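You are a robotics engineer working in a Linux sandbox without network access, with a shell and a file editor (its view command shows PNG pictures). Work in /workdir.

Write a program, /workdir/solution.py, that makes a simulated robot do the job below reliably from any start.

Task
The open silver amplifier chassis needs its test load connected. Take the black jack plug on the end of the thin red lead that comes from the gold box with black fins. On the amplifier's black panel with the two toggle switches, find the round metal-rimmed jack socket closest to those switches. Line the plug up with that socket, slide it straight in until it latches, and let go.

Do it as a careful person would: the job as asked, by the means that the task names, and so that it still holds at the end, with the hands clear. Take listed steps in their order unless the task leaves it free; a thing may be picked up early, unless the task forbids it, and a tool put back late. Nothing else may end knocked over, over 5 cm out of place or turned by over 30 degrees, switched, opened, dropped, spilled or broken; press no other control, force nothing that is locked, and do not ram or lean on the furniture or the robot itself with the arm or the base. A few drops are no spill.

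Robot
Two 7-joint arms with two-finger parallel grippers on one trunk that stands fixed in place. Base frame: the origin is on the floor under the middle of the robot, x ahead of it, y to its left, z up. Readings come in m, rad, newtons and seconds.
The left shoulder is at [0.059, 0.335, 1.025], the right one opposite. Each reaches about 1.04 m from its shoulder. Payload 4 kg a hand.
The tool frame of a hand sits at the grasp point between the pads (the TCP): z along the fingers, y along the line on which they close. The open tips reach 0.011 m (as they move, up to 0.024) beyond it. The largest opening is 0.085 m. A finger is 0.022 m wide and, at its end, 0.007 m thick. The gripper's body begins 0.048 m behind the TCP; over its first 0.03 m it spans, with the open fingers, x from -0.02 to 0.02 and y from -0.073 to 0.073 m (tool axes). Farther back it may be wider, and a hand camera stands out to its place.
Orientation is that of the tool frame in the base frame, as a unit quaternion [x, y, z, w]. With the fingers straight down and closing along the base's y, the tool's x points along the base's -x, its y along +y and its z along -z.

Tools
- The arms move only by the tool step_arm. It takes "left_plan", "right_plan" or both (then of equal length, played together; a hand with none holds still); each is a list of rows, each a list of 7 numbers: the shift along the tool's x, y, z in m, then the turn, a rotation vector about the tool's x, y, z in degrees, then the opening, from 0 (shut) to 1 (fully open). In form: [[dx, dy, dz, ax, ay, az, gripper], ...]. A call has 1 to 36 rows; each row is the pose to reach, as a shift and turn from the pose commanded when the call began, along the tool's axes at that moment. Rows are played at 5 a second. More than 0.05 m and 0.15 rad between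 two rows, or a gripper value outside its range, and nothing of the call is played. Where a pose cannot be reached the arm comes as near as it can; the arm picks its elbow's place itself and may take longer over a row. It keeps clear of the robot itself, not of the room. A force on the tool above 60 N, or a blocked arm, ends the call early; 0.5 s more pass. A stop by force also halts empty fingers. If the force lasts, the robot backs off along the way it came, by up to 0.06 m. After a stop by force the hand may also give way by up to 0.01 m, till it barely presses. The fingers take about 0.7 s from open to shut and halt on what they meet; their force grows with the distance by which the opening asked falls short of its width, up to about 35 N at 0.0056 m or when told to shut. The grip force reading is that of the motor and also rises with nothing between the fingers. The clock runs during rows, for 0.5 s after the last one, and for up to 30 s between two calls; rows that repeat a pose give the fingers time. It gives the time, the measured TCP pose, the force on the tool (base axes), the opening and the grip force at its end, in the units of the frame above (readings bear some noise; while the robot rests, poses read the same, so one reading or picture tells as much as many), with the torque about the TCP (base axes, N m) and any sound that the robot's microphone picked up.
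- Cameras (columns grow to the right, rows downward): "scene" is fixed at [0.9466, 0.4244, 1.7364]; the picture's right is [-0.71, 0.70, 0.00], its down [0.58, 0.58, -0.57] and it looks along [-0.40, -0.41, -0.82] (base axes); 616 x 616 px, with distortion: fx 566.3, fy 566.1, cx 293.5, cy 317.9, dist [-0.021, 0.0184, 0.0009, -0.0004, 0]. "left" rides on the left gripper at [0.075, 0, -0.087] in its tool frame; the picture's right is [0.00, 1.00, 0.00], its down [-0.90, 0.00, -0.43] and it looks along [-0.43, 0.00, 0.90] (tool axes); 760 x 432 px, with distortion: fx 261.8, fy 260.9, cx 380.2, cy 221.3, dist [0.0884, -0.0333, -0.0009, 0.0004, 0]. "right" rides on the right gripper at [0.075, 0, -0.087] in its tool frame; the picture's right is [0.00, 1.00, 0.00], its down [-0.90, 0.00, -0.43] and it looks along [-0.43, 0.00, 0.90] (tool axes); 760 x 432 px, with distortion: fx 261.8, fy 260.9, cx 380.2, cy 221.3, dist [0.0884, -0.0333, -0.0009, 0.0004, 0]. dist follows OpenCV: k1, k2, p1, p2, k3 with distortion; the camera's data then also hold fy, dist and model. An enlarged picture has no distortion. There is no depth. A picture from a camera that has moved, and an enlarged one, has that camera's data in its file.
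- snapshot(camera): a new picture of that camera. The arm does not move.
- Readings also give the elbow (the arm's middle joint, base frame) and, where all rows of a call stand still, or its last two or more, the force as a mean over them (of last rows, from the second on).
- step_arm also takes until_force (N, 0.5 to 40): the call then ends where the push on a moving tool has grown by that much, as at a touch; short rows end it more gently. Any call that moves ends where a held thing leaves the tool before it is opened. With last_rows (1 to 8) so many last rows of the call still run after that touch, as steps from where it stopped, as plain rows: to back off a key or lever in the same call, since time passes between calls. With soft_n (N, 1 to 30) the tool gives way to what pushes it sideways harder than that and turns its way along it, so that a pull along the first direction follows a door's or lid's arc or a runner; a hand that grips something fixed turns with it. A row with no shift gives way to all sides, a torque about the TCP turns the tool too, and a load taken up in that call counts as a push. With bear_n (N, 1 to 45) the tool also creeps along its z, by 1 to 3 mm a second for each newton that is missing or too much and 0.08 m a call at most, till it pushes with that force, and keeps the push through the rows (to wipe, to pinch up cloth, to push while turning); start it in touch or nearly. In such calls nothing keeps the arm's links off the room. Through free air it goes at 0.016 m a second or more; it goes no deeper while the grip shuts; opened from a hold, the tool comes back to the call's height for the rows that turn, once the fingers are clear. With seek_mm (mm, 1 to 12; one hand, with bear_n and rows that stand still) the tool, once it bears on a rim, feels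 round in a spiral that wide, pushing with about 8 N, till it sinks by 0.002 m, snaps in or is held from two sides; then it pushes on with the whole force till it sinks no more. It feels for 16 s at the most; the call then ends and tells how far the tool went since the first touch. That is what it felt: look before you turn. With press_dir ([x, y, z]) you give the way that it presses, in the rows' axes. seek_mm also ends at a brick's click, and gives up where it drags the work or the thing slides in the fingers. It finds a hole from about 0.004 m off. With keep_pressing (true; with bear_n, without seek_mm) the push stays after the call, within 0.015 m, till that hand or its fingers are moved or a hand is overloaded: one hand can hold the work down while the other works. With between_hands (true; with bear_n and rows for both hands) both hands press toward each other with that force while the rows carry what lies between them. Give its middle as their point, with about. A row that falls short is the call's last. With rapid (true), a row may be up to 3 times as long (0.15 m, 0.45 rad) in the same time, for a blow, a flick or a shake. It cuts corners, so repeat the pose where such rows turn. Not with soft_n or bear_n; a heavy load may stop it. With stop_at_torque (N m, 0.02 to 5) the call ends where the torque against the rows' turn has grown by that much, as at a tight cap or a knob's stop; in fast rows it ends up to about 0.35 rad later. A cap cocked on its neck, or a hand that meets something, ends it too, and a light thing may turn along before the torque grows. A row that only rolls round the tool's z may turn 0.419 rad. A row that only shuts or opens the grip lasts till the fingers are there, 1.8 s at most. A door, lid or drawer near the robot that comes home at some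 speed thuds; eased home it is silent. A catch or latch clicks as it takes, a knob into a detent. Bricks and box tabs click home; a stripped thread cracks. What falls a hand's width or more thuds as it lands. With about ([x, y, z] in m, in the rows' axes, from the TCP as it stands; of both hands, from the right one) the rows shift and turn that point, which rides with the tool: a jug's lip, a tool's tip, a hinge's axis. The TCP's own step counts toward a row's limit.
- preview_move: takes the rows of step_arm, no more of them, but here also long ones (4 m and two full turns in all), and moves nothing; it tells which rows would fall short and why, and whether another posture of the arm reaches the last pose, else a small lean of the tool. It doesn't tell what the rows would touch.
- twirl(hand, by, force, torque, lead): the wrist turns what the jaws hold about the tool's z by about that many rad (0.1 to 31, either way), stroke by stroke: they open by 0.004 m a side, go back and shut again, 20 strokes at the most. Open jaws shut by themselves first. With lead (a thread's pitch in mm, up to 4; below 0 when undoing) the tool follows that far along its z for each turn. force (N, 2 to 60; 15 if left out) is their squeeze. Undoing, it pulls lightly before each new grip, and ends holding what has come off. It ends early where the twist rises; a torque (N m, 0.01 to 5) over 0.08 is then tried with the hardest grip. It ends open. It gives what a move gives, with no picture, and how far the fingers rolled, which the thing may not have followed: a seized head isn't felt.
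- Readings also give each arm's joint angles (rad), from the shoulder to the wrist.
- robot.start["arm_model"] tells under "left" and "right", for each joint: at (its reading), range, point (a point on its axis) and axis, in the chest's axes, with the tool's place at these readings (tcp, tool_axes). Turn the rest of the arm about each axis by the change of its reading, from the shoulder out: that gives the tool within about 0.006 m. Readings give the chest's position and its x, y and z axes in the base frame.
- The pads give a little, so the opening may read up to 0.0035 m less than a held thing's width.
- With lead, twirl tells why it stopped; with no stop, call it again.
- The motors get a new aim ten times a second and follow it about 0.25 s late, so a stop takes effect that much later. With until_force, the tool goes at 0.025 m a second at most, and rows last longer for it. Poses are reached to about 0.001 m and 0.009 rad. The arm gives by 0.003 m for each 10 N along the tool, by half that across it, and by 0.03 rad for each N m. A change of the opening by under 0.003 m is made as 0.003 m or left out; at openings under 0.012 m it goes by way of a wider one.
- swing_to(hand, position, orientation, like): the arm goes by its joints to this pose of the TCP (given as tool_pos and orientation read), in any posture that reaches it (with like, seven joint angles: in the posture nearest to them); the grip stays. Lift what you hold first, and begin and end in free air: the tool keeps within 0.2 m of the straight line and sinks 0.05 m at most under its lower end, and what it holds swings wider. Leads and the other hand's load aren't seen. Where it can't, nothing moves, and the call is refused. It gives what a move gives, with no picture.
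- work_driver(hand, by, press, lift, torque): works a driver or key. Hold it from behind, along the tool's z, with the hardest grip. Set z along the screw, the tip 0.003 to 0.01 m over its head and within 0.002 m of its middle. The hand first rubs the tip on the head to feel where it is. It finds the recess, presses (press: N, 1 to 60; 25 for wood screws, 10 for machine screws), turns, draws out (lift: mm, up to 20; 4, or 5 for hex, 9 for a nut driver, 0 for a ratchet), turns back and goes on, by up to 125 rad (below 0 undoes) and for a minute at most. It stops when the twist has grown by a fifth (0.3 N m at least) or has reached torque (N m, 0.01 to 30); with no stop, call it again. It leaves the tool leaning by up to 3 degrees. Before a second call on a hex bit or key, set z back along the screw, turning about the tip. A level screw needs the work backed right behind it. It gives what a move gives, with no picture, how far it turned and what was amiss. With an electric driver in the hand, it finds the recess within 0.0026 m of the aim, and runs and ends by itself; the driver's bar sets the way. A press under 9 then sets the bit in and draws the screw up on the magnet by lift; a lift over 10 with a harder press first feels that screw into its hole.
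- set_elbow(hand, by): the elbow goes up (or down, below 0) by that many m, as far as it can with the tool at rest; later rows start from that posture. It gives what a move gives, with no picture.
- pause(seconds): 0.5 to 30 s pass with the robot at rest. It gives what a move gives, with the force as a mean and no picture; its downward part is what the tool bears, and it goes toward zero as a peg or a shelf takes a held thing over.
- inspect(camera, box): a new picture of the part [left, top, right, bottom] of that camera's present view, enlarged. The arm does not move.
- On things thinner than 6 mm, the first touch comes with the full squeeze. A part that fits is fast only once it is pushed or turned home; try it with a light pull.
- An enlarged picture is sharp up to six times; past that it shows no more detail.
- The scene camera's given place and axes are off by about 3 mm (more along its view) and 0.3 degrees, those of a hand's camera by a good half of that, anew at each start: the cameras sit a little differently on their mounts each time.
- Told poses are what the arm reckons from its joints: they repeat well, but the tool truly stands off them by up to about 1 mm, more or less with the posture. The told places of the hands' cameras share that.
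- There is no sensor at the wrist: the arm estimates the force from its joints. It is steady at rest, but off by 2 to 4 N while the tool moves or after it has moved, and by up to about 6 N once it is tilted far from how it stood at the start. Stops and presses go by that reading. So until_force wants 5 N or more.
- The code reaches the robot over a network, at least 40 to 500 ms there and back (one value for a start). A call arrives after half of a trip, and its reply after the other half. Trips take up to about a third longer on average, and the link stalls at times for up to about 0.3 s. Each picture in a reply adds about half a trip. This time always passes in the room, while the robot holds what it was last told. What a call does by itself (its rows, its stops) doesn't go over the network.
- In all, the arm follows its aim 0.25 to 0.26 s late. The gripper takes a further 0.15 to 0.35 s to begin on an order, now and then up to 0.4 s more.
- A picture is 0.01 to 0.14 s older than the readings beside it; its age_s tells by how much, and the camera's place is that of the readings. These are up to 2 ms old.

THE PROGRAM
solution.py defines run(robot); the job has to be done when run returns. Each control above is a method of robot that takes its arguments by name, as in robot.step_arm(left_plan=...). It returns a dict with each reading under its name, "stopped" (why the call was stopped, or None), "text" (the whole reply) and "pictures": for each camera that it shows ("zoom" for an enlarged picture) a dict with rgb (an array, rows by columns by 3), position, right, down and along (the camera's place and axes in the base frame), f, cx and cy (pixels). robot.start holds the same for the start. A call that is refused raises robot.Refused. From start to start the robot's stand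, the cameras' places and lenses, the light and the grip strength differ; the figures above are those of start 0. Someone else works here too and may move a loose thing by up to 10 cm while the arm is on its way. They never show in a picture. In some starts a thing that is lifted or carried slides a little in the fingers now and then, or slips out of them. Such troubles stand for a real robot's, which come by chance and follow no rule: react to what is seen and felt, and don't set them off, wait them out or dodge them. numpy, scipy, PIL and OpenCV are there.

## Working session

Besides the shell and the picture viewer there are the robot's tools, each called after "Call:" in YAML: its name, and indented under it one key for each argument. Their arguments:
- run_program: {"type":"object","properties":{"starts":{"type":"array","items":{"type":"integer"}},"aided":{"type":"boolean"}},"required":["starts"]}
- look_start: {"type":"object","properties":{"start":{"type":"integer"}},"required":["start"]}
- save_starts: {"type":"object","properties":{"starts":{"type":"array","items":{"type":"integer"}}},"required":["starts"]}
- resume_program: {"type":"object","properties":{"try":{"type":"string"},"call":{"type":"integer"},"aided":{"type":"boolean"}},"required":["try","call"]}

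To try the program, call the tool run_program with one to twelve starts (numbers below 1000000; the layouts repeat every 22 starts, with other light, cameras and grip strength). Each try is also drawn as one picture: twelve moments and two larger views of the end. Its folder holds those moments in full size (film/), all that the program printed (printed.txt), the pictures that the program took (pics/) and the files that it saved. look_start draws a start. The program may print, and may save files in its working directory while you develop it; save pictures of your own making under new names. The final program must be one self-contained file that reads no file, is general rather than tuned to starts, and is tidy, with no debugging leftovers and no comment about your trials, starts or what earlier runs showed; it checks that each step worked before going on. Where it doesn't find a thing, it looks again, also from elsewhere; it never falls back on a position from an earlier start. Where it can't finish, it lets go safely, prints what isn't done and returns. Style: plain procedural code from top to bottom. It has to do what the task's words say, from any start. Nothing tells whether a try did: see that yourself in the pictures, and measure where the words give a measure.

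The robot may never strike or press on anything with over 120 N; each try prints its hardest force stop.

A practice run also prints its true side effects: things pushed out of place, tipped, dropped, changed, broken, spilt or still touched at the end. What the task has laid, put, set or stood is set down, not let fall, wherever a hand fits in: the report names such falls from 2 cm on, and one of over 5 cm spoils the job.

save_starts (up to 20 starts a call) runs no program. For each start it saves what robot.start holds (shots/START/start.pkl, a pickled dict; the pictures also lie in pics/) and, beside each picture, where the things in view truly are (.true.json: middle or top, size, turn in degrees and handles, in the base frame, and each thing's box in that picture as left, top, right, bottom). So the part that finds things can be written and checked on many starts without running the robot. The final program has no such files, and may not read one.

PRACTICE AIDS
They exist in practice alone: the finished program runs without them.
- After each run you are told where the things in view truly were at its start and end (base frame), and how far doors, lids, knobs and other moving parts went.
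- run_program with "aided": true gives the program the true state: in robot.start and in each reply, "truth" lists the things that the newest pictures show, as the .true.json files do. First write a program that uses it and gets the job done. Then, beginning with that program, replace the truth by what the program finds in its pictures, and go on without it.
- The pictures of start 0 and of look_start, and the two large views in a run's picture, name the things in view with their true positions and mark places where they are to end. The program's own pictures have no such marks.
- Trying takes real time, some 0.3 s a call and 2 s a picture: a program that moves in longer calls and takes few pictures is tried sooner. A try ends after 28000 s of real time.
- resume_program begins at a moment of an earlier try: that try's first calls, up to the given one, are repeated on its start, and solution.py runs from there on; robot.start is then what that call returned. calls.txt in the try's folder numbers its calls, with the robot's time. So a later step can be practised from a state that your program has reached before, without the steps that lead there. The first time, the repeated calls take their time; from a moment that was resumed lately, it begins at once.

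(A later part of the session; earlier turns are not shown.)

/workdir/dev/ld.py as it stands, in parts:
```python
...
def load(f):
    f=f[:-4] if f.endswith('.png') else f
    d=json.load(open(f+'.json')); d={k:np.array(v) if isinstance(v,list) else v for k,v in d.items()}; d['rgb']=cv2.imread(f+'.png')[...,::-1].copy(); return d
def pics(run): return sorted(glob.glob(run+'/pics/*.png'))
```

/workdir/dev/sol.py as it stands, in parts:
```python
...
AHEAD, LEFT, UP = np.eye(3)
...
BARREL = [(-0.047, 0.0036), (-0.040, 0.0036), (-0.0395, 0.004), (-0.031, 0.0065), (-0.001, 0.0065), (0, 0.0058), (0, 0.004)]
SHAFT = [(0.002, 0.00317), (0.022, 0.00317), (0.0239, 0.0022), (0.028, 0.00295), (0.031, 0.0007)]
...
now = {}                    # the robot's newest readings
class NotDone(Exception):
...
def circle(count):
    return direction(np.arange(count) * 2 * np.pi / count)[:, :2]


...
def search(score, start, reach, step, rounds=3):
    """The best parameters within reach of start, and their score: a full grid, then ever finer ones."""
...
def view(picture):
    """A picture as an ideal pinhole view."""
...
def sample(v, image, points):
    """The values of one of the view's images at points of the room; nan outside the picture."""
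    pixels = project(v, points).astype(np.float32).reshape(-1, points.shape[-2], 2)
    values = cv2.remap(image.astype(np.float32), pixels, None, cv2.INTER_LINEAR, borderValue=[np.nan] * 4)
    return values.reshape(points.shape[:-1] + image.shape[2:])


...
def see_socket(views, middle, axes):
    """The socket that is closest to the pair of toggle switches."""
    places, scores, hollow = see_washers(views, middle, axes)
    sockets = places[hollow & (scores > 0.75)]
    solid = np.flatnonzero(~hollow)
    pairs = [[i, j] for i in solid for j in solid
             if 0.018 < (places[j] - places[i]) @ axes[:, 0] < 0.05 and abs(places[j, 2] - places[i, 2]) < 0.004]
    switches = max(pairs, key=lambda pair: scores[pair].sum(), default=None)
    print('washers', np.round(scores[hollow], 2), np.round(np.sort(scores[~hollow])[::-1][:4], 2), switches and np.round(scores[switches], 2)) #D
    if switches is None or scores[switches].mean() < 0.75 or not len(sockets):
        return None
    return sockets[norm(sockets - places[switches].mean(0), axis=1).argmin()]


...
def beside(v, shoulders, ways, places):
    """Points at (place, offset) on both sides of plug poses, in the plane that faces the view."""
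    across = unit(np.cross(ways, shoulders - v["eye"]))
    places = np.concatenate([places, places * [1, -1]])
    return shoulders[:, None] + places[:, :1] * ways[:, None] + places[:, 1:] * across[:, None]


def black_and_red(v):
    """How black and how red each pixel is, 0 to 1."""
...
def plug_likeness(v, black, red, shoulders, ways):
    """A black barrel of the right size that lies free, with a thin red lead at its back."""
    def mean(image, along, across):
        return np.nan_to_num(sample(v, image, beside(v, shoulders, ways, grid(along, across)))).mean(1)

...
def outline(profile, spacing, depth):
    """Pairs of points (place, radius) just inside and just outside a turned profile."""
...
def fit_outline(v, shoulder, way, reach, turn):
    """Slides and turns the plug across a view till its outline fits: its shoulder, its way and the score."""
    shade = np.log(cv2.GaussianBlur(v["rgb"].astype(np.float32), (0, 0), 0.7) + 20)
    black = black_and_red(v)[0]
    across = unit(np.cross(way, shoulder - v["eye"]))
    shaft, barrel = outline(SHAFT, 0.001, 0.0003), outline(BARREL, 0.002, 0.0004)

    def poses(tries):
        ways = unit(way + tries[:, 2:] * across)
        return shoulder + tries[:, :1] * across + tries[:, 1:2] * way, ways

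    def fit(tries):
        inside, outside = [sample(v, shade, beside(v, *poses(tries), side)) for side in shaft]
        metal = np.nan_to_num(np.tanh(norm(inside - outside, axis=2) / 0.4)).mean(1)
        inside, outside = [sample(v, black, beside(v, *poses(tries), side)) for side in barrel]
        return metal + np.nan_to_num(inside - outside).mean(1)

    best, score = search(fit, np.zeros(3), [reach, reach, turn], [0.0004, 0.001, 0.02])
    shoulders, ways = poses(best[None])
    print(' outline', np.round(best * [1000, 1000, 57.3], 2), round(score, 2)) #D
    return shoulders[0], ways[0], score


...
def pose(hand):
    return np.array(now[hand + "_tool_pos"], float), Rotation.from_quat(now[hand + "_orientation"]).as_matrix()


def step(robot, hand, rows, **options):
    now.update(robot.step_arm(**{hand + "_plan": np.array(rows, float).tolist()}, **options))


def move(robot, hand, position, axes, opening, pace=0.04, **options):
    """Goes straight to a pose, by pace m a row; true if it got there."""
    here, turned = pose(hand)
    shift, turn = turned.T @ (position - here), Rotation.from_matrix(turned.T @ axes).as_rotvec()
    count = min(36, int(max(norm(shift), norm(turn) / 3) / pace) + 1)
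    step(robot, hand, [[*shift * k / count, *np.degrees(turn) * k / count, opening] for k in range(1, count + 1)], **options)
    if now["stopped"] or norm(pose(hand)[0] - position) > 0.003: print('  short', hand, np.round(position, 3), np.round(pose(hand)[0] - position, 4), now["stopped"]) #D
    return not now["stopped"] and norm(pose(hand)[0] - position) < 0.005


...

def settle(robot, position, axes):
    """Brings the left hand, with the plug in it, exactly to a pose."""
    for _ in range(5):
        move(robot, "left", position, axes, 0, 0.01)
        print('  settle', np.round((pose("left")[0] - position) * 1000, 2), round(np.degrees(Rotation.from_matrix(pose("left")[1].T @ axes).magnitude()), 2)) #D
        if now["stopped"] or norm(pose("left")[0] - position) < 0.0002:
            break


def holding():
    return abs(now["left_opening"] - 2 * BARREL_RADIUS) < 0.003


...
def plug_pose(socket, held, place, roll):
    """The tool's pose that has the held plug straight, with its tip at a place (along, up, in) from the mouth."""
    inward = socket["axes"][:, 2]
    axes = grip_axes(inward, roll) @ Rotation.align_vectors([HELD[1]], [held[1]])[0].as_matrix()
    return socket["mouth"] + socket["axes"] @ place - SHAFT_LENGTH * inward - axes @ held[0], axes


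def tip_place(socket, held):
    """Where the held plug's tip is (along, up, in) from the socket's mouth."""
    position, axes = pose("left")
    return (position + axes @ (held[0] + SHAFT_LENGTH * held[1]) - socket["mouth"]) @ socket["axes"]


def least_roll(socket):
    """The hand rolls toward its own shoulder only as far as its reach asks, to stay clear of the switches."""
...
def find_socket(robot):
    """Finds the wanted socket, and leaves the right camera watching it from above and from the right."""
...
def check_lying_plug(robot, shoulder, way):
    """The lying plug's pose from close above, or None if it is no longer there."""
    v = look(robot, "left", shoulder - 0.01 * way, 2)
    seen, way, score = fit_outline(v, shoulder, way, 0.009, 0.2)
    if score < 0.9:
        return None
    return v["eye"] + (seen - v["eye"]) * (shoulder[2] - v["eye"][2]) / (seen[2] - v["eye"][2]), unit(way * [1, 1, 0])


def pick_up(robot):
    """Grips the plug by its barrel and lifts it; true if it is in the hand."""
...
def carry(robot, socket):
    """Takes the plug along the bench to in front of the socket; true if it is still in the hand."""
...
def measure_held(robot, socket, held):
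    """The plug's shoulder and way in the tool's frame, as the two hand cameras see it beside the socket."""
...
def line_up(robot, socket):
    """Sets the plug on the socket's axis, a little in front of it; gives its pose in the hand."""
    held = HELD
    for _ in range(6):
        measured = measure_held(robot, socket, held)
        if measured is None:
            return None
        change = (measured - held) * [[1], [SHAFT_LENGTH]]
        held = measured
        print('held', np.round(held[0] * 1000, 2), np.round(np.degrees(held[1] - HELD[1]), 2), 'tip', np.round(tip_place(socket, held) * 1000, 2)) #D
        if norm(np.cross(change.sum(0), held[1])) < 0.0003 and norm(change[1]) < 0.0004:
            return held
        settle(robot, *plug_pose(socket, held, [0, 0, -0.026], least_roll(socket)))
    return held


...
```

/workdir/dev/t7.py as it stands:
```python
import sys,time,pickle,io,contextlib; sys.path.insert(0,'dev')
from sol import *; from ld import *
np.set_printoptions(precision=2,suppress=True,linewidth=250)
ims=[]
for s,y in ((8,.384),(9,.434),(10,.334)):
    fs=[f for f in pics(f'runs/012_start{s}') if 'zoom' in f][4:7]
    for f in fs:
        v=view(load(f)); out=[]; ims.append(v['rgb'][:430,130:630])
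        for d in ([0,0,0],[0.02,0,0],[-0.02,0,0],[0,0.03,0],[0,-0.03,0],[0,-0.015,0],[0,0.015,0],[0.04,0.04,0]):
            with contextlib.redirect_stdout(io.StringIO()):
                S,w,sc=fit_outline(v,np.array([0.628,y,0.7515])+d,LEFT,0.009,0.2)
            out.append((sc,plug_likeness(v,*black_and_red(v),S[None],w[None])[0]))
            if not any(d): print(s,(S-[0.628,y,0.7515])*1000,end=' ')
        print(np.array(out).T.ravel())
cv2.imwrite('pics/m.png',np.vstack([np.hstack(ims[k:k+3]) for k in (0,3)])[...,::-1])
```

View /workdir/pics/m.png

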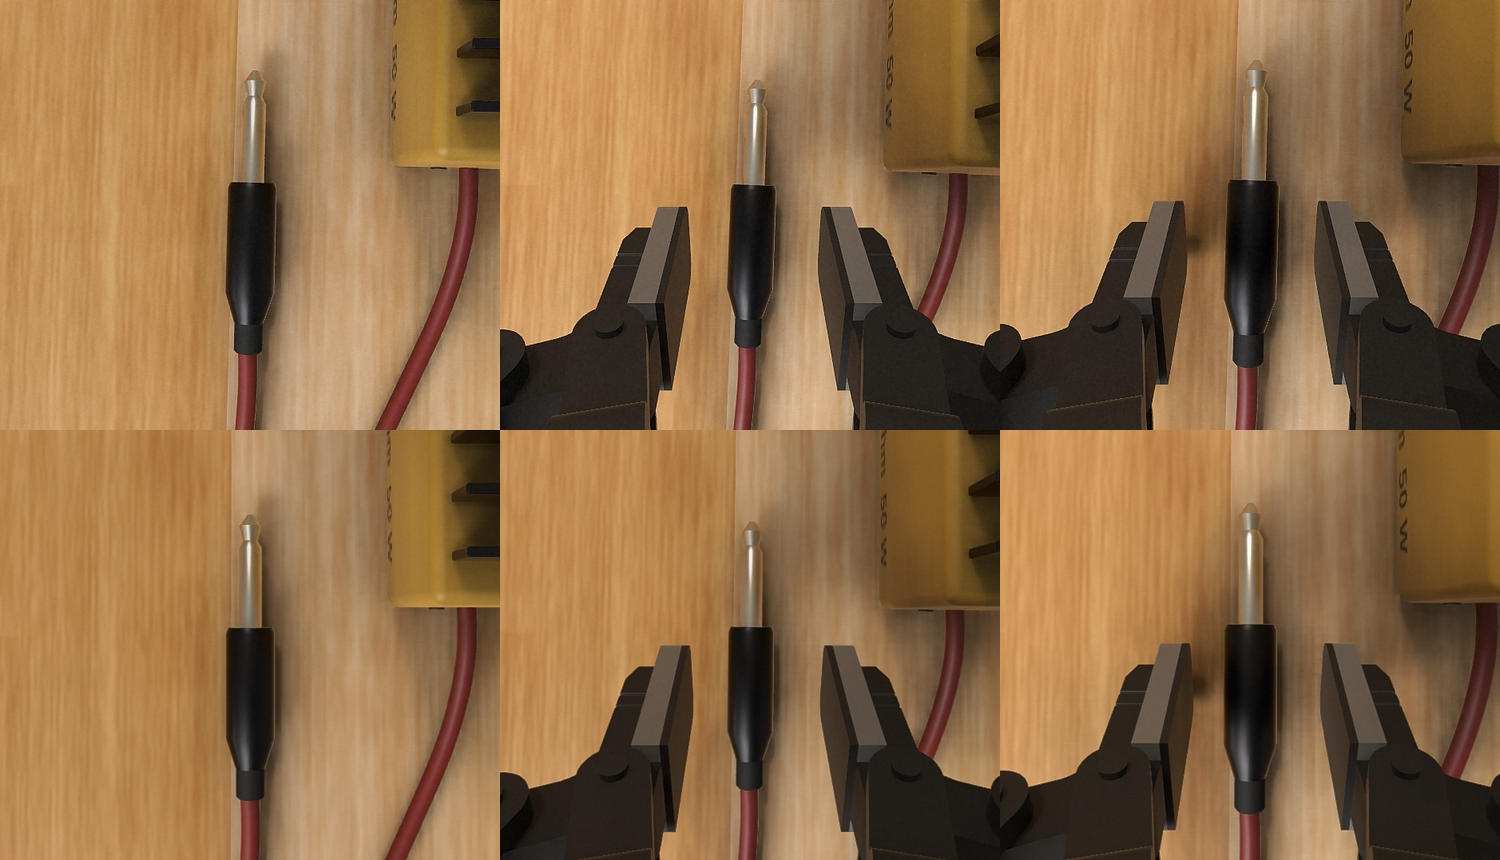

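```bash
cd /workdir; cat > dev/t8.py <<'E'
import sys; sys.path.insert(0,'dev')
from sol import *; from ld import *
f=[f for f in pics(f'runs/012_start8') if 'zoom' in f][6]
v=view(load(f))
S,w,sc=fit_outline(v,np.array([0.628,.384,0.7515]),LEFT,0.009,0.2)
ac=np.cross(w,UP)
al,off=np.meshgrid(np.arange(-0.05,0.036,0.00006),np.arange(-0.01,0.01,0.00006))
P=S+al[...,None]*w+off[...,None]*ac
im=sample(v,v['rgb'],P).clip(0,255).astype(np.uint8)
im=(255*(im/255.)**0.7).astype(np.uint8)
for p in (SHAFT,BARREL):
    for a,r in outline(p,0.001,0)[0]:
        for sg in (1,-1): cv2.circle(im,(int((a+0.05)/0.00006),int((sg*r+0.01)/0.00006)),1,(0,255,0),-1)
for a in range(-50,36,5): cv2.putText(im,str(a),(int((a/1000+0.05)/0.00006),12),0,0.4,(0,0,255)); cv2.line(im,(int((a/1000+0.05)/0.00006),14),(int((a/1000+0.05)/0.00006),40),(0,0,255))
cv2.imwrite('pics/m.png',im[...,::-1])
E
python3 dev/t8.py
```

```text
 outline [-0.1   0.62  0.  ] 0.99
```

View /workdir/pics/m.png

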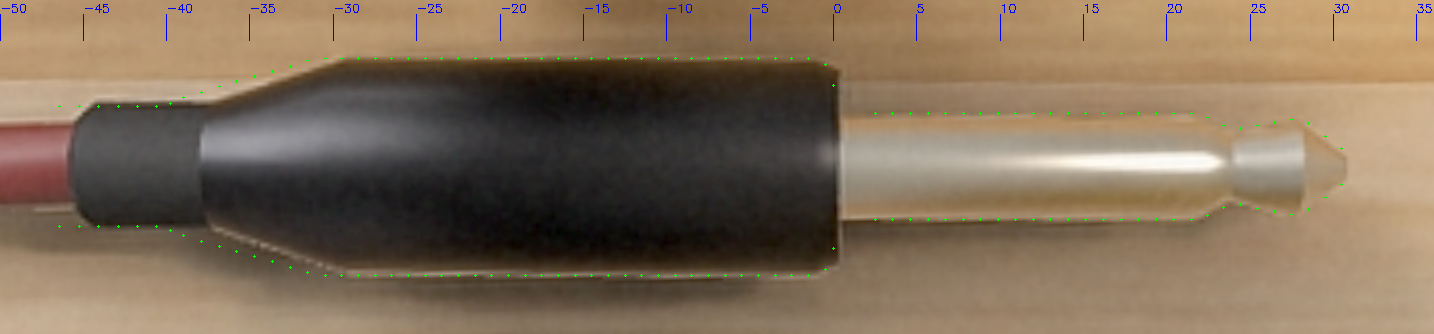

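```bash
cd /workdir; python3 - <<'E'
s=open('dev/sol.py').read()
import re
s=re.sub(r'BARREL = .*\n','BARREL = [(-0.0445, 0.0036), (-0.0375, 0.0036), (-0.0295, 0.0065), (-0.001, 0.0065)]\nFRONT = [(0.0, 0.0058), (0.0, 0.0035)]\n',s,1)
s=s.replace('''    shaft, barrel = outline(SHAFT, 0.001, 0.0003), outline(BARREL, 0.002, 0.0004)
''','''    shaft, barrel, front = outline(SHAFT, 0.001, 0.0003), outline(BARREL, 0.002, 0.0004), outline(FRONT, 0.001, 0.0007)
''')
a=s.index('    def fit(tries):'); b=s.index('    best, score = search(fit')
s=s[:a]+'''    def fit(tries):
        def contrast(image, sides):
            inside, outside = [sample(v, image, beside(v, *poses(tries), side)) for side in sides]
            return np.nan_to_num(inside - outside)

        metal = np.tanh(norm(contrast(shade, shaft), axis=2) / 0.4)
        return metal.mean(1) + contrast(black, barrel).mean(1) + 0.3 * contrast(black, front).mean(1)

'''+s[b:]
s=s.replace('''    seen, way, score = fit_outline(v, shoulder, way, 0.009, 0.2)
    if score < 0.9:
''','''    seen, way, _ = fit_outline(v, shoulder, way, 0.009, 0.2)
    if plug_likeness(v, *black_and_red(v), seen[None], way[None])[0] < 0.6:
''')
open('dev/sol.py','w').write(s)
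E
python3 dev/t7.py | cut -c1-80; python3 dev/t6.py; cp dev/sol.py solution.py
```

```text
8 [0.05 0.62 0.  ] [ 1.27  0.27  0.23  0.53  0.79  0.81  0.78  0.26  1.07  0.27 
8 [0.   0.62 0.  ] [1.15 0.38 0.52 0.51 0.82 0.77 0.71 0.33 1.06 0.07 0.07 0.18 
8 [0.15 1.25 0.  ] [1.26 0.39 0.52 0.53 0.84 0.93 0.85 0.26 1.06 0.12 0.07 0.15 
9 [ 1.1  -1.88 -0.01] [ 1.3   0.42  0.18  0.49  0.79  0.86  0.64  0.28  1.07 -0.
9 [ 1.1  -1.62 -0.01] [1.13 0.36 0.51 0.46 0.8  0.77 0.66 0.28 1.05 0.09 0.06 0.
9 [ 1.15 -1.88 -0.01] [ 1.29  0.35  0.4   0.49  0.77  0.97  0.72  0.22  1.01  0.
10 [-0.6   1.38 -0.  ] [ 1.16  0.34  0.25  0.49  0.79  0.77  0.82  0.23  1.07 -0
10 [-0.7   1.38  0.  ] [1.   0.38 0.52 0.5  0.82 0.74 0.77 0.27 1.07 0.09 0.08 0
10 [-0.95  2.12 -0.01] [1.08 0.39 0.51 0.46 0.84 0.8  0.76 0.23 1.05 0.12 0.09 0
 tie 0.51 [-2.53  5.75] [ 0.993  0.008 -0.001  0.988]
 tie 0.73 [1.83 4.41] [ 0.958 -0.01   0.003  0.951]
 outline [-0.5 -2.5  1. ] 1.02
 outline [ 0.75 -2.75 -0.86] 1.12
 outline [0.   0.38 0.  ] 1.02
 outline [ 0.   -0.12  0.  ] 1.14
8 [  1.1163  -0.5742 -27.0321] [ 0.2985  1.3347 57.2837] 0.8134686946868896
 tie 0.73 [ 7.83 -9.99] [ 1.03   0.002 -0.004  1.033]
 tie 0.33 [ -6.84 -20.47] [ 0.96   0.061 -0.002  1.031]
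 outline [1.85 4.88 2.01] 1.02
 outline [-1.2  -3.38  0.  ] 1.18
 outline [ 0.2  -2.25 -0.57] 0.59
 outline [ 0.1  -3.75 -0.43] 0.85
9 [  0.5249   3.7822 -27.19  ] [ 0.2732  1.8595 57.2692] 0.8253810405731201
 tie 0.67 [ 4.28 -4.  ] [1.007 0.007 0.013 1.011]
 tie 0.69 [-1.92 -2.46] [ 1.017 -0.011  0.013  0.997]
 outline [1.1  2.75 3.01] 1.01
 outline [ 0.85  2.38 -0.29] 1.22
 outline [0.   0.38 0.14] 1.01
 outline [ 0.  -0.5  0. ] 1.18
10 [  2.3881   0.7216 -23.6635] [ 2.0864  2.3767 57.2127] 0.7986063957214355<stdin>:3: DeprecationWarning: 'count' is passed as positional argument
```

Call:
run_program:
  starts: [8,9,10]

```text
start 8: the program ran to its end; ended at 139 s after 151 calls; force stops 0; side effects: none; picture: runs/014_start8/film.png
truly, at the start (base frame, m): speaker plug middle [0.628, 0.38, 0.752], turned -177.0 degrees; internal speaker jack middle [0.714, -0.324, 0.896], turned -91.0 degrees; fuse cap middle [0.694, -0.2, 0.896], turned -91.0 degrees; amplifier power switch middle [0.689, -0.257, 0.886], turned to -18.0 degrees (shut -18.0, open 18.0); amplifier standby switch middle [0.688, -0.284, 0.892], turned to 18.0 degrees (shut -18.0, open 18.0); power valve middle [0.736, -0.163, 0.831], turned -91.0 degrees; power valve middle [0.734, -0.233, 0.831], turned -91.0 degrees; rectifier valve middle [0.737, -0.097, 0.833], turned -91.0 degrees; valve shield middle [0.732, -0.318, 0.836], turned -91.0 degrees
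truly, at the end (base frame, m): speaker plug middle [0.692, -0.324, 0.896], turned -89.0 degrees; internal speaker jack middle [0.716, -0.325, 0.896], turned -92.0 degrees; amplifier standby switch middle [0.691, -0.285, 0.892], turned to 18.0 degrees (shut -18.0, open 18.0); amplifier power switch middle [0.691, -0.258, 0.886], turned to -18.0 degrees (shut -18.0, open 18.0); fuse cap middle [0.697, -0.201, 0.896], turned -92.0 degrees; power valve middle [0.737, -0.234, 0.831], turned -92.0 degrees; valve shield middle [0.735, -0.318, 0.836], turned -91.0 degrees; amplifier chassis middle [0.789, -0.332, 0.858], turned -92.0 degrees; power valve middle [0.739, -0.164, 0.831], turned -92.0 degrees; valve shield middle [0.733, -0.364, 0.836], turned -92.0 degrees; valve shield middle [0.732, -0.409, 0.836], turned -92.0 degrees; valve shield middle [0.73, -0.495, 0.836], turned -92.0 degrees; rectifier valve middle [0.74, -0.098, 0.833], turned -92.0 degrees; valve shield middle [0.729, -0.541, 0.836], turned -91.0 degrees; bass knob middle [0.885, -0.265, 0.89], turned to -50.0 degrees (shut -140.0, open 140.0); reverb knob middle [0.887, -0.165, 0.89], turned to -50.0 degrees (shut -140.0, open 140.0)
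truly, parts that move: amplifier power switch turns from -18 (shut) to 18 (open) degrees: -18 at the start, -18 to -18 on the way, -18 at the end; amplifier standby switch turns from -18 (shut) to 18 (open) degrees: 18 at the start, 18 to 18 on the way, 18 at the end; bass knob turns from -140 (shut) to 140 (open) degrees: -50 at the start, -50 to -50 on the way, -50 at the end; reverb knob turns from -140 (shut) to 140 (open) degrees: -50 at the start, -50 to -50 on the way, -50 at the end; treble knob turns from -140 (shut) to 140 (open) degrees: -50 at the start, -50 to -50 on the way, -50 at the end; right power valve retainer turns from 0 (shut) to 14 (open) degrees: -0 at the start, -0 to -0 on the way, -0 at the end; left power valve retainer turns from 0 (shut) to 14 (open) degrees: -0 at the start, -0 to -0 on the way, -0 at the end; rectifier retainer turns from 0 (shut) to 14 (open) degrees: -0 at the start, -0 to -0 on the way, -0 at the end
 1.12
 outline [ 0.  -0.5  0. ] 1.18
held [13.52 -0.25 28.96] [ 1.72  0.57 -3.52] tip [ -0.39   0.09 -27.19]
  settle [ 0.35 -0.19  0.12] 0.23
  settle [ 0.15 -0.09 -0.18] 0.22
  settle [ 0.05  0.51 -0.68] 0.32
  settle [ 0.15 -0.59 -0.08] 0.2
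  settle [-0.65  0.51  1.12] 0.2
 tie 0.77 [1.28 1.03] [ 0.998  0.011 -0.     0.988]
 tie 0.7 [-2.85 -2.72] [ 1.003 -0.012  0.002  0.991]
 outline [-0.6  0.   0. ] 1.08
 outline [ 0.15 -0.38  0.  ] 1.16
 outline [0.   0.38 0.  ] 1.08
 outline [ 0.   -0.12  0.  ] 1.18
held [13.2  -0.4  29.54] [ 1.72  0.57 -3.52] tip [  0.23   0.63 -26.68]
  settle [ 0.48 -0.05 -0.11] 0.54
  settle [-0.62 -0.15 -0.81] 0.22
  settle [-0.32 -0.65 -0.11] 0.4
  settle [ 0.58  1.25 -0.11] 0.25
  settle [-0.02 -1.15  0.49] 0.33
  settle [ 0.39  0.46 -0.11] 0.19
  settle [ 0.29 -0.34  0.79] 0.19
  settle [-0.31 -0.24 -0.91] 0.38
  settle [0.09 0.36 0.69] 0.42
  settle [-0.21 -0.14 -0.71] 0.41
  short left [ 0.659 -0.311  0.914] [-0.0033 -0.0001 -0.0004] stopped in row 10 (left hand): the force on the tool changed by as much as was asked; the commanded pose now lies on the row's line, as far along as the tool got
slide [-0.36 -0.7  12.57] [-1.0, -0.6, 0.3]
  push [-0.4 -0.7 12.6] [-2.7, 0.8, -1.7] []
  push [-0.4 -0.7 12.7] [-4.9, 1.5, -0.8] []
  push [-0.5 -0.7 14.5] [-6.4, 1.1, -1.3] []
  push [-0.3 -0.5 15.5] [-6.3, 0.1, -0.7] []
  push [-0.7 -0.6 17.3] [-4.6, 0.9, -0.6] []
  push [-0.5 -0.6 18.7] [-5.6, 1.8, -1.3] []
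  push [-0.7 -0.5 19.1] [-7.0, 2.9, -0.9] []
  push [-0.7 -0.4 19.5] [-8.1, 3.0, -1.0] []
  push [-1.  -0.6 20. ] [-9.9, 4.1, -1.4] []
  push [-1.5 -0.8 20.4] [-11.2, 5.3, -1.2] []
  push [-1.8 -1.2 20.7] [-12.9, 6.9, 0.0] []
  push [-1.8 -1.3 20.9] [-14.6, 7.4, 0.4] []
  push [-1.9 -1.5 21.2] [-16.5, 9.1, 1.3] []
  push [-2.  -1.7 21.4] [-18.0, 10.5, 1.5] []
  push [-2.4 -2.1 21.8] [-19.0, 10.6, 1.3] []
  push [-2.5 -2.2 22.2] [-20.1, 11.3, 1.2] []
  push [-2.7 -2.3 23.1] [-21.1, 9.8, 0.8] []
  push [-2.9 -2.6 24.2] [-22.0, 10.7, 0.9] []
  push [-3.3 -2.9 25.5] [-22.4, 10.1, -0.1] []
  push [-3.3 -3.1 26.9] [-22.4, 10.7, 0.5] []
  push [-3.6 -3.3 28.2] [-22.0, 9.9, -0.1] []
  push [-3.6 -3.4 28.7] [-22.8, 9.8, 0.2] []
  push [-3.5 -3.5 35.1] [-17.5, 5.9, -0.9] []
  push [-3.3 -3.4 36.5] [-16.8, 6.7, 0.0] []
  push [-3.3 -3.4 36.7] [-18.7, 8.0, -0.1] []
  short left [ 0.673 -0.314  0.912] [ 0.008  -0.0002 -0.0001] None
relieved [-3.2 -2.9 36.9] [-7.1, -0.1, -1.9]
  short left [ 0.643 -0.261  0.988] [0.0036 0.0025 0.0017] None

start 9: the program ran to its end; ended at 74 s after 76 calls; force stops 0; side effects: load plug is still touched; picture: runs/014_start9/film.png
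truly, at the start (base frame, m): speaker plug middle [0.628, 0.43, 0.752], turned -177.0 degrees; internal speaker jack middle [0.714, -0.274, 0.896], turned -91.0 degrees; fuse cap middle [0.694, -0.15, 0.896], turned -91.0 degrees; amplifier power switch middle [0.689, -0.207, 0.886], turned to -18.0 degrees (shut -18.0, open 18.0); amplifier standby switch middle [0.688, -0.234, 0.892], turned to 18.0 degrees (shut -18.0, open 18.0); power valve middle [0.734, -0.183, 0.831], turned -91.0 degrees; power valve middle [0.736, -0.113, 0.831], turned -91.0 degrees; rectifier valve middle [0.737, -0.047, 0.833], turned -91.0 degrees; valve shield middle [0.732, -0.268, 0.836], turned -91.0 degrees; valve shield middle [0.731, -0.313, 0.836], turned -91.0 degrees; amplifier chassis middle [0.786, -0.281, 0.858], turned -91.0 degrees; valve shield middle [0.73, -0.358, 0.836], turned -91.0 degrees
truly, at the end (base frame, m): speaker plug middle [0.663, -0.273, 0.895], turned -90.0 degrees; internal speaker jack middle [0.714, -0.274, 0.896], turned -91.0 degrees; amplifier standby switch middle [0.688, -0.234, 0.892], turned to 18.0 degrees (shut -18.0, open 18.0); amplifier power switch middle [0.689, -0.207, 0.886], turned to -18.0 degrees (shut -18.0, open 18.0); valve shield middle [0.732, -0.268, 0.836], turned -91.0 degrees; fuse cap middle [0.694, -0.15, 0.896], turned -91.0 degrees; valve shield middle [0.731, -0.313, 0.836], turned -91.0 degrees; power valve middle [0.734, -0.183, 0.831], turned -91.0 degrees; valve shield middle [0.73, -0.358, 0.836], turned -91.0 degrees; amplifier chassis middle [0.786, -0.281, 0.858], turned -91.0 degrees; power valve middle [0.736, -0.113, 0.831], turned -91.0 degrees; valve shield middle [0.728, -0.444, 0.836], turned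 -91.0 degrees; treble knob middle [0.88, -0.314, 0.89], turned to -50.0 degrees (shut -140.0, open 140.0); valve shield middle [0.727, -0.491, 0.836], turned -91.0 degrees; fibreboard middle [0.804, -0.356, 0.753], turned -91.0 degrees; bass knob middle [0.882, -0.214, 0.89], turned to -50.0 degrees (shut -140.0, open 140.0)
truly, parts that move: amplifier power switch turns from -18 (shut) to 18 (open) degrees: -18 at the start, -18 to -18 on the way, -18 at the end; amplifier standby switch turns from -18 (shut) to 18 (open) degrees: 18 at the start, 18 to 18 on the way, 18 at the end; bass knob turns from -140 (shut) to 140 (open) degrees: -50 at the start, -50 to -50 on the way, -50 at the end; treble knob turns from -140 (shut) to 140 (open) degrees: -50 at the start, -50 to -50 on the way, -50 at the end; reverb knob turns from -140 (shut) to 140 (open) degrees: -50 at the start, -50 to -50 on the way, -50 at the end; volume knob turns from -140 (shut) to 140 (open) degrees: -140 at the start, -140 to -140 on the way, -140 at the end; right power valve retainer turns from 0 (shut) to 14 (open) degrees: -0 at the start, -0 to -0 on the way, -0 at the end; left power valve retainer turns from 0 (shut) to 14 (open) degrees: -0 at the start, -0 to -0 on the way, -0 at the end
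washers [0.96 0.97] [0.97 0.84] [0.97 0.84]
rim [-0.18  1.08  8.65] 0.93
 tie 0.76 [ 7.58 -9.32] [ 1.026  0.006 -0.002  1.028]
rim [ 0.02 -0.02  8.4 ] 0.93
socket [ 0.7006 -0.2731  0.8968] -1.37
lying [0.6304 0.4175 0.7494 1.6   ] 1.16
 outline [ 0.85 -5.25 -1.58] 1.18
 outline [-0.05  0.12  0.  ] 1.22
  short left [0.629 0.407 0.749] [ 0.0004 -0.0001  0.0214] stopped in row 13 (left hand): the force on the tool changed by as much as was asked; the commanded pose now lies on the row's line, as far along as the tool got
 outline [ 0.15  0.   -0.14] 1.25
grasp [0.6294 0.4074 0.7714] [-0.4 -0.1  0. ]
grip 0.0132 31.1 [0.8, 0.2, -1.4]
 tie 0.79 [ 0.11 -0.46] [ 1.009e+00  7.000e-03 -1.000e-03  1.007e+00]
 tie 0.75 [-3.57 -2.69] [ 1.039e+00 -3.000e-03  1.000e-03  1.038e+00]
 outline [ 1.9   3.   -0.29] 0.95
 outline [ 0.6   1.63 -1.  ] 1.22
 outline [0.   0.62 0.14] 0.93
 outline [ 0.05 -1.   -0.14] 1.19
held [15.52 -0.66 28.71] [ 0.17  1.14 -0.35] tip [  0.31   0.87 -45.01]
  settle [0.58 0.57 0.41] 0.1
  settle [-0.12 -0.13  0.11] 0.1
  settle [-0.12 -0.03 -0.19] 0.1
  settle [-0.12 -0.03 -0.09] 0.1
 tie 0.78 [-0.05 -0.29] [ 1.009e+00  8.000e-03 -1.000e-03  1.006e+00]
 tie 0.72 [-4.01 -3.26] [ 1.043 -0.    -0.     1.047]
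 outline [-0.7   0.5   0.14] 1.06
 outline [-0.35 -1.25 -0.14] 1.22
 outline [0.   0.88 0.  ] 1.06
 outline [-0.05 -0.88  0.14] 1.23
held [14.91 -0.26 29.05] [ 0.25  1.14 -0.49] tip [ -0.59  -0.29 -26.46]
  settle [-0.26  0.24 -0.51] 0.33
  settle [ 0.34 -1.06  0.69] 0.47
  settle [0.14 0.94 0.49] 0.34
  settle [-0.06 -0.16 -0.51] 0.46
  settle [-0.06  0.34 -0.01] 0.21
 tie 0.78 [-0.01 -0.3 ] [ 1.009e+00  8.000e-03 -1.000e-03  1.006e+00]
 tie 0.72 [-3.76 -2.99] [ 1.043e+00 -1.000e-03 -1.000e-03  1.046e+00]
 outline [-0.05  1.13  0.14] 1.09
 outline [ 0.   -0.88  0.14] 1.22
 outline [0. 1. 0.] 1.09
 outline [ 0. -1.  0.] 1.22
held [14.99 -0.26 29.16] [ 0.29  1.   -0.57] tip [  0.41   0.08 -25.9 ]
  settle [ 0.04 -0.22 -0.78] 0.31
  settle [ 0.14 -0.12  0.62] 0.5
  settle [-0.26 -0.12  0.02] 0.42
  settle [ 0.04 -0.02  0.22] 0.32
  settle [-0.16  0.18 -0.48] 0.32
  short left [ 0.655 -0.265  0.914] [-0.0139  0.0002 -0.0004] stopped in row 7 (left hand): the force on the tool changed by as much as was asked; the commanded pose now lies on the row's line, as far along as the tool got
slide [ 0.1  -0.67  2.08] [-0.4, 0.7, -0.5]
NO ENTRY

start 10: the program ran to its end; ended at 87 s after 90 calls; force stops 0; side effects: load plug is still touched; picture: runs/014_start10/film.png
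truly, at the start (base frame, m): speaker plug middle [0.628, 0.33, 0.752], turned -177.0 degrees; internal speaker jack middle [0.714, -0.374, 0.896], turned -91.0 degrees; fuse cap middle [0.694, -0.25, 0.896], turned -91.0 degrees; amplifier power switch middle [0.689, -0.307, 0.886], turned to -18.0 degrees (shut -18.0, open 18.0); amplifier standby switch middle [0.688, -0.334, 0.892], turned to 18.0 degrees (shut -18.0, open 18.0)
truly, at the end (base frame, m): speaker plug middle [0.663, -0.374, 0.897], turned -90.0 degrees; internal speaker jack middle [0.714, -0.374, 0.896], turned -91.0 degrees; amplifier standby switch middle [0.688, -0.334, 0.892], turned to 18.0 degrees (shut -18.0, open 18.0); amplifier power switch middle [0.689, -0.307, 0.886], turned to -18.0 degrees (shut -18.0, open 18.0); valve shield middle [0.732, -0.368, 0.836], turned -91.0 degrees; fuse cap middle [0.694, -0.25, 0.896], turned -91.0 degrees; valve shield middle [0.731, -0.413, 0.836], turned -91.0 degrees; power valve middle [0.734, -0.283, 0.831], turned -91.0 degrees; amplifier chassis middle [0.786, -0.381, 0.858], turned -91.0 degrees; valve shield middle [0.73, -0.458, 0.836], turned -91.0 degrees; power valve middle [0.736, -0.213, 0.831], turned -91.0 degrees; valve shield middle [0.728, -0.544, 0.836], turned -91.0 degrees; treble knob middle [0.88, -0.414, 0.89], turned to -50.0 degrees (shut -140.0, open 140.0); bass knob middle [0.882, -0.314, 0.89], turned to -50.0 degrees (shut -140.0, open 140.0); fibreboard middle [0.804, -0.456, 0.753], turned -91.0 degrees; valve shield middle [0.727, -0.591, 0.836], turned -91.0 degrees
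truly, parts that move: amplifier power switch turns from -18 (shut) to 18 (open) degrees: -18 at the start, -18 to -18 on the way, -18 at the end; amplifier standby switch turns from -18 (shut) to 18 (open) degrees: 18 at the start, 18 to 18 on the way, 18 at the end; reverb knob turns from -140 (shut) to 140 (open) degrees: -50 at the start, -50 to -50 on the way, -50 at the end; bass knob turns from -140 (shut) to 140 (open) degrees: -50 at the start, -50 to -50 on the way, -50 at the end; treble knob turns from -140 (shut) to 140 (open) degrees: -50 at the start, -50 to -50 on the way, -50 at the end; right power valve retainer turns from 0 (shut) to 14 (open) degrees: -0 at the start, -0 to -0 on the way, -0 at the end; left power valve retainer turns from 0 (shut) to 14 (open) degrees: -0 at the start, -0 to -0 on the way, -0 at the end; rectifier retainer turns from 0 (shut) to 14 (open) degrees: -0 at the start, -0 to -0 on the way, -0 at the end
0.  ] 1.14
  short left [0.627 0.311 0.749] [-0.0001 -0.0001  0.0207] stopped in row 13 (left hand): the force on the tool changed by as much as was asked; the commanded pose now lies on the row's line, as far along as the tool got
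 outline [-0.1  0.5  0. ] 1.07
grasp [0.6279 0.3099 0.771 ] [-0.6  1.2  0. ]
grip 0.0132 39.2 [-0.5, -0.9, 0.7]
 tie 0.78 [1.16 0.44] [1.006 0.009 0.009 1.005]
 tie 0.75 [2.18 1.3 ] [ 0.986 -0.013  0.006  0.974]
 outline [ 0.1  -2.75  2.01] 1.06
 outline [-0.3  -2.62  0.43] 1.11
 outline [ 0.   -0.12  0.  ] 1.06
 outline [ 0.05  0.   -0.14] 1.1
held [10.43  0.25 27.89] [ 0.9  -0.28 -1.77] tip [  1.46  -0.1  -47.94]
  settle [-0.14 -0.56  0.26] 0.33
  settle [ 0.66  0.84 -0.24] 0.29
  settle [-0.24  0.04  0.76] 0.26
  settle [-0.34  0.14  0.46] 0.26
  settle [ 0.46  0.14 -1.44] 0.35
 tie 0.78 [1.12 0.49] [1.006 0.009 0.009 1.005]
 tie 0.71 [4.   2.96] [ 0.965 -0.009  0.006  0.955]
 outline [0.1  1.   0.29] 1.16
 outline [-0.8  -0.12  0.14] 1.11
 outline [0.   0.38 0.  ] 1.16
 outline [ 0.   -0.5  -0.14] 1.09
held [10.86  1.05 27.87] [ 1.03 -0.28 -2.03] tip [ -0.32  -0.48 -25.17]
  settle [0.42 0.13 0.99] 0.1
  settle [-0.58 -0.57 -0.31] 0.06
  settle [-0.48 -0.37 -0.11] 0.06
  settle [ 0.02  0.73 -0.41] 0.06
  settle [ 0.62 -0.47  0.59] 0.1
 tie 0.78 [1.15 0.49] [1.006 0.01  0.008 1.005]
 tie 0.71 [3.69 2.67] [ 0.969 -0.008  0.006  0.959]
 outline [-0.45  0.   -0.14] 1.11
 outline [ 1.05 -0.88 -0.14] 1.05
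 outline [0.05 0.75 0.  ] 1.11
 outline [-0.05 -0.38  0.14] 1.1
held [10.4   0.05 28.24] [ 0.96 -0.28 -1.9 ] tip [ -0.13  -0.55 -25.6 ]
  settle [0.33 0.4  0.04] 0.16
  settle [-0.07  0.    0.34] 0.64
  settle [-0.17  0.2  -1.06] 0.31
  settle [-0.17 -0.9   0.24] 0.26
  settle [0.03 0.7  0.44] 0.42
 tie 0.78 [1.1  0.57] [1.005 0.009 0.008 1.005]
 tie 0.71 [3.76 2.8 ] [ 0.968 -0.008  0.006  0.959]
 outline [0.1  0.75 0.14] 1.11
 outline [-0.15 -0.38  0.14] 1.09
 outline [0.  0.5 0. ] 1.11
 outline [ 0.05 -0.5  -0.14] 1.08
held [10.62  0.15 28.22] [ 1.03 -0.28 -2.03] tip [  0.93   0.96 -25.66]
  settle [-0.23 -0.38  0.65] 0.26
  settle [ 0.17  0.42 -0.85] 0.38
  settle [-0.03  0.32  0.05] 0.1
  settle [ 0.07 -0.58 -0.65] 0.53
  settle [ 0.17 -0.38  1.15] 0.28
  short left [ 0.659 -0.358  0.91 ] [-0.0136 -0.0003  0.0005] stopped in row 6 (left hand): the force on the tool changed by as much as was asked; the commanded pose now lies on the row's line, as far along as the tool got
slide [-0.53  0.24  2.34] [-1.0, 1.3, -2.8]
NO ENTRY
```

```bash
cd /workdir; sed -n '38,76p' runs/014_start9/calls.txt | cut -c1-70 | paste - - | head -20; cat > solution.py <<'E'
import numpy as np
from scipy.spatial.transform import Rotation as Rot
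def run(robot):
    p0=np.array(robot.start['left_tool_pos']); R0=Rot.from_quat(robot.start['left_orientation'])
    def P(r): return ' '.join('%5.1f'%x for x in np.r_[R0.inv().apply(np.array(r['left_tool_pos'])-p0)*1000, np.degrees((R0.inv()*Rot.from_quat(r['left_orientation'])).as_rotvec())])
    def go(tag,rows,**k):
        r=robot.step_arm(left_plan=rows,**k); print(tag,P(r),'|',P(robot.pause(seconds=0.5)),'|',P(robot.pause(seconds=1))[:17])
    for k in range(3): go('zero ',[[0]*7])
    for k in range(4): go('y+.3 ',[[0,0.0003,0,0,0,0,0]])
    for k in range(4): go('y-.3 ',[[0,-0.0003,0,0,0,0,0]])
    for k in range(3): go('y+2  ',[[0,0.002,0,0,0,0,0]])
    for k in range(3): go('y-2 4',[[0,-0.002,0,0,0,0,0]]*4)
    for k in range(3): go('x-1 u',[[-0.001,0,0,0,0,0,0]],until_force=6)
    for k in range(3): go('x+1 s',[[0.001,0,0,0,0,0,0]],soft_n=10)
E
```

```text
38 55.9 s snapshot	39 56.0 s inspect
40 56.1 s snapshot	41 56.2 s inspect
42 56.3 s snapshot	43 56.4 s inspect
44 56.5 s snapshot	45 56.6 s inspect
46 58.4 s step_arm	47 59.2 s step_arm
48 59.9 s step_arm	49 60.7 s step_arm
50 60.7 s snapshot	51 60.8 s inspect
52 60.9 s snapshot	53 61.0 s inspect
54 61.2 s snapshot	55 61.3 s inspect
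56 61.4 s snapshot	57 61.5 s inspect
58 63.0 s step_arm	59 63.8 s step_arm
60 64.6 s step_arm	61 65.3 s step_arm
62 66.1 s step_arm	63 66.1 s snapshot
64 66.2 s inspect	65 66.4 s snapshot
66 66.5 s inspect	67 66.6 s snapshot
68 66.7 s inspect	69 66.8 s snapshot
70 66.9 s inspect	71 68.9 s step_arm
72 69.6 s step_arm	73 70.4 s step_arm
74 71.1 s step_arm	75 71.9 s step_arm
76 73.8 s step_arm	
```

Call:
resume_program:
  try: "014_start9"
  call: 62

```text
start 9: the program ran to its end; ended at 145 s after 69 calls; force stops 0; side effects: load plug is still touched; picture: runs/015_start9/film.png
truly, at the start (base frame, m): speaker plug middle [0.628, 0.43, 0.752], turned -177.0 degrees; internal speaker jack middle [0.714, -0.274, 0.896], turned -91.0 degrees; fuse cap middle [0.694, -0.15, 0.896], turned -91.0 degrees; amplifier power switch middle [0.689, -0.207, 0.886], turned to -18.0 degrees (shut -18.0, open 18.0); amplifier standby switch middle [0.688, -0.234, 0.892], turned to 18.0 degrees (shut -18.0, open 18.0); power valve middle [0.734, -0.183, 0.831], turned -91.0 degrees; power valve middle [0.736, -0.113, 0.831], turned -91.0 degrees; rectifier valve middle [0.737, -0.047, 0.833], turned -91.0 degrees; valve shield middle [0.732, -0.268, 0.836], turned -91.0 degrees; valve shield middle [0.731, -0.313, 0.836], turned -91.0 degrees; amplifier chassis middle [0.786, -0.281, 0.858], turned -91.0 degrees; valve shield middle [0.73, -0.358, 0.836], turned -91.0 degrees
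truly, at the end (base frame, m): speaker plug middle [0.635, -0.272, 0.896], turned -89.0 degrees; internal speaker jack middle [0.714, -0.274, 0.896], turned -91.0 degrees; amplifier standby switch middle [0.688, -0.234, 0.892], turned to 18.0 degrees (shut -18.0, open 18.0); amplifier power switch middle [0.689, -0.207, 0.886], turned to -18.0 degrees (shut -18.0, open 18.0); fuse cap middle [0.694, -0.15, 0.896], turned -91.0 degrees; valve shield middle [0.732, -0.268, 0.836], turned -91.0 degrees; valve shield middle [0.731, -0.313, 0.836], turned -91.0 degrees; power valve middle [0.734, -0.183, 0.831], turned -91.0 degrees; valve shield middle [0.73, -0.358, 0.836], turned -91.0 degrees; amplifier chassis middle [0.786, -0.281, 0.858], turned -91.0 degrees; power valve middle [0.736, -0.113, 0.831], turned -91.0 degrees; valve shield middle [0.728, -0.444, 0.836], turned -91.0 degrees; valve shield middle [0.727, -0.491, 0.836], turned -91.0 degrees; rectifier valve middle [0.737, -0.047, 0.833], turned -91.0 degrees; fibreboard middle [0.804, -0.356, 0.753], turned -91.0 degrees; valve shield middle [0.726, -0.536, 0.836], turned -91.0 degrees
truly, parts that move: amplifier power switch turns from -18 (shut) to 18 (open) degrees: -18 at the start, -18 to -18 on the way, -18 at the end; amplifier standby switch turns from -18 (shut) to 18 (open) degrees: 18 at the start, 18 to 18 on the way, 18 at the end; bass knob turns from -140 (shut) to 140 (open) degrees: -50 at the start, -50 to -50 on the way, -50 at the end; treble knob turns from -140 (shut) to 140 (open) degrees: -50 at the start, -50 to -50 on the way, -50 at the end; reverb knob turns from -140 (shut) to 140 (open) degrees: -50 at the start, -50 to -50 on the way, -50 at the end; volume knob turns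 from -140 (shut) to 140 (open) degrees: -140 at the start, -140 to -140 on the way, -140 at the end
zero    0.2   0.1  -0.1   0.0   0.0   0.0 |   0.1   0.0  -0.0   0.0   0.0   0.0 |   0.1   0.0  -0.0
zero    0.1   0.0  -0.0   0.0   0.0   0.0 |   0.1   0.0  -0.0   0.0   0.0   0.0 |   0.1   0.0  -0.0
zero    0.1   0.0  -0.0   0.0   0.0   0.0 |   0.1   0.0  -0.0   0.0   0.0   0.0 |   0.1   0.0  -0.0
y+.3    0.1   0.1   0.0   0.0   0.0   0.0 |   0.1   0.0  -0.0   0.0   0.0   0.0 |   0.1   0.0  -0.0
y+.3   -0.1   0.8   0.5   0.0   0.0   0.0 |  -0.2   0.7   0.5   0.0   0.0   0.0 |  -0.1   0.8   0.5
y+.3   -0.1   0.8   0.5   0.0   0.0   0.0 |  -0.1   0.8   0.5   0.0   0.0   0.0 |  -0.1   0.8   0.5
y+.3   -0.1   0.8   0.5   0.0   0.0   0.0 |  -0.1   0.8   0.5   0.0   0.0   0.0 |  -0.1   0.8   0.5
y-.3   -0.1   0.8   0.5   0.0   0.0   0.0 |  -0.1   0.8   0.5   0.0   0.0   0.0 |  -0.1   0.8   0.5
y-.3   -0.1   0.8   0.5   0.0   0.0   0.0 |  -0.1   0.8   0.5   0.0   0.0   0.0 |  -0.1   0.8   0.5
y-.3   -0.1   0.8   0.5   0.0   0.0   0.0 |  -0.1   0.8   0.5   0.0   0.0   0.0 |  -0.1   0.8   0.5
y-.3   -0.1   0.8   0.5   0.0   0.0   0.0 |  -0.1   0.8   0.5   0.0   0.0   0.0 |  -0.1   0.8   0.5
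y+2     0.3   2.2   0.5   0.0   0.0   0.0 |   0.3   2.1   0.5   0.0   0.0   0.0 |   0.4   2.1   0.5
y+2    -0.3   4.2  -0.1   0.0   0.0   0.0 |  -0.3   3.9   0.1   0.0   0.0   0.0 |  -0.2   3.9  -0.0
y+2    -0.6   6.4   0.2   0.0   0.0   0.0 |  -0.1   6.3   0.0   0.0   0.0   0.0 |  -0.2   6.2   0.1
y-2 4   0.0   4.5   0.6   0.0   0.0   0.0 |   0.0   4.6   0.7   0.0   0.0   0.0 |   0.0   4.6   0.7
y-2 4   0.2   2.3   0.3   0.0   0.0   0.0 |   0.2   2.5   0.3   0.0   0.0   0.0 |   0.2   2.5   0.3
y-2 4   0.2   0.1   0.2   0.0   0.0   0.0 |   0.2   0.0   0.3   0.0   0.0   0.0 |   0.2   0.0   0.3
x-1 u  -1.3   0.6   0.0   0.0   0.0   0.0 |  -1.3   0.4   0.1   0.0   0.0   0.0 |  -1.2   0.4  -0.0
x-1 u  -1.4   1.1  -0.0   0.0   0.0   0.0 |  -1.8   0.7   0.4   0.0   0.0   0.0 |  -1.7   0.8   0.4
x-1 u  -2.2   0.7  -0.0   0.0   0.0   0.0 |  -3.0   0.7   0.6   0.0   0.0   0.0 |  -2.9   0.7   0.5
x+1 s  -2.0  -0.3   0.4   0.0   0.0   0.0 |  -1.7   0.2   0.7   0.0   0.0   0.0 |  -1.6   0.5   0.6
x+1 s  -1.6   0.5   0.6   0.0   0.0   0.0 |  -1.6   0.5   0.6   0.0   0.0   0.0 |  -1.6   0.4   0.5
x+1 s   0.1   0.3  -0.0   0.0   0.0   0.0 |  -0.1   0.1   0.2   0.0   0.0   0.0 |  -0.1   0.1   0.2
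```

```bash
cd /workdir; python3 - <<'E'
s=open('dev/sol.py').read()
a=s.index('def settle'); b=s.index('def holding')
s=s[:a]+'''def nudge(robot, socket, shift, pace=0.01, **options):
    """Shifts the left hand's commanded pose (along, up, in), without turning it."""
    shift = pose("left")[1].T @ socket["axes"] @ shift
    count = int(norm(shift) / pace) + 1
    step(robot, "left", [[*shift * k / count, 0, 0, 0, 0] for k in range(1, count + 1)], **options)


def rest(robot, seconds=1.0):
    now.update(robot.pause(seconds=seconds))


'''+s[b:]
s=s.replace('''    position, axes = pose("left")
    shoulder, way = position + axes @ held[0], axes @ held[1]
''','''    rest(robot, 1.5)
    position, axes = pose("left")
    shoulder, way = position + axes @ held[0], axes @ held[1]
''')
s=s.replace('''        settle(robot, *plug_pose(socket, held, [0, 0, -0.026], least_roll(socket)))
''','''        move(robot, "left", *plug_pose(socket, held, [0, 0, -0.026], least_roll(socket)), 0, 0.01)
''')
for k in ("' tie'","' outline'","'washers'","'rim'","'lying'"): s=s.replace("print("+k,"dbg("+k)
s+='''

def dbg(*a, **k): #D
    open('dbg.txt', 'a').write(' '.join(map(str, a)) + '\\n') #D
'''
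s=s.replace("print('  short'","dbg('  short'")
open('dev/sol.py','w').write(s)
E
cat > dev/eB.py <<'E'

def run(robot):
    import pickle
    now.update(robot.start)
    socket = find_socket(robot)
    pick_up(robot) and carry(robot, socket)
    held = line_up(robot, socket)
    pickle.dump((socket, held), open('state.pkl', 'wb'))
    for k in range(7):
        e = tip_place(socket, held)
        nudge(robot, socket, [*(-e[:2] / (k + 1)), (-0.002 - e[2]) / (7 - k)]); rest(robot, 0.5)
    at = np.zeros(2)
    for i in (-2, -1, 0, 1, 2):
        out = ''
        for j in (-2, -1, 0, 1, 2):
            to = np.array([j, i]) * 0.0005
            nudge(robot, socket, [*(to - at), -0.002 - tip_place(socket, held)[2]]); at = to
            nudge(robot, socket, [0, 0, 0.009], 0.001, until_force=5)
            out += ' (%4.1f %4.1f|%3.1f)' % tuple(tip_place(socket, held) * 1000)
            nudge(robot, socket, [0, 0, -0.002 - tip_place(socket, held)[2]], 0.003)
        print(out)
    nudge(robot, socket, [*-at, -0.024])
    h = measure_held(robot, socket, held); print((h - held) * [[1000], [57]])
E
cat dev/sol.py dev/eB.py > solution.py
```

```text
(no output)
```

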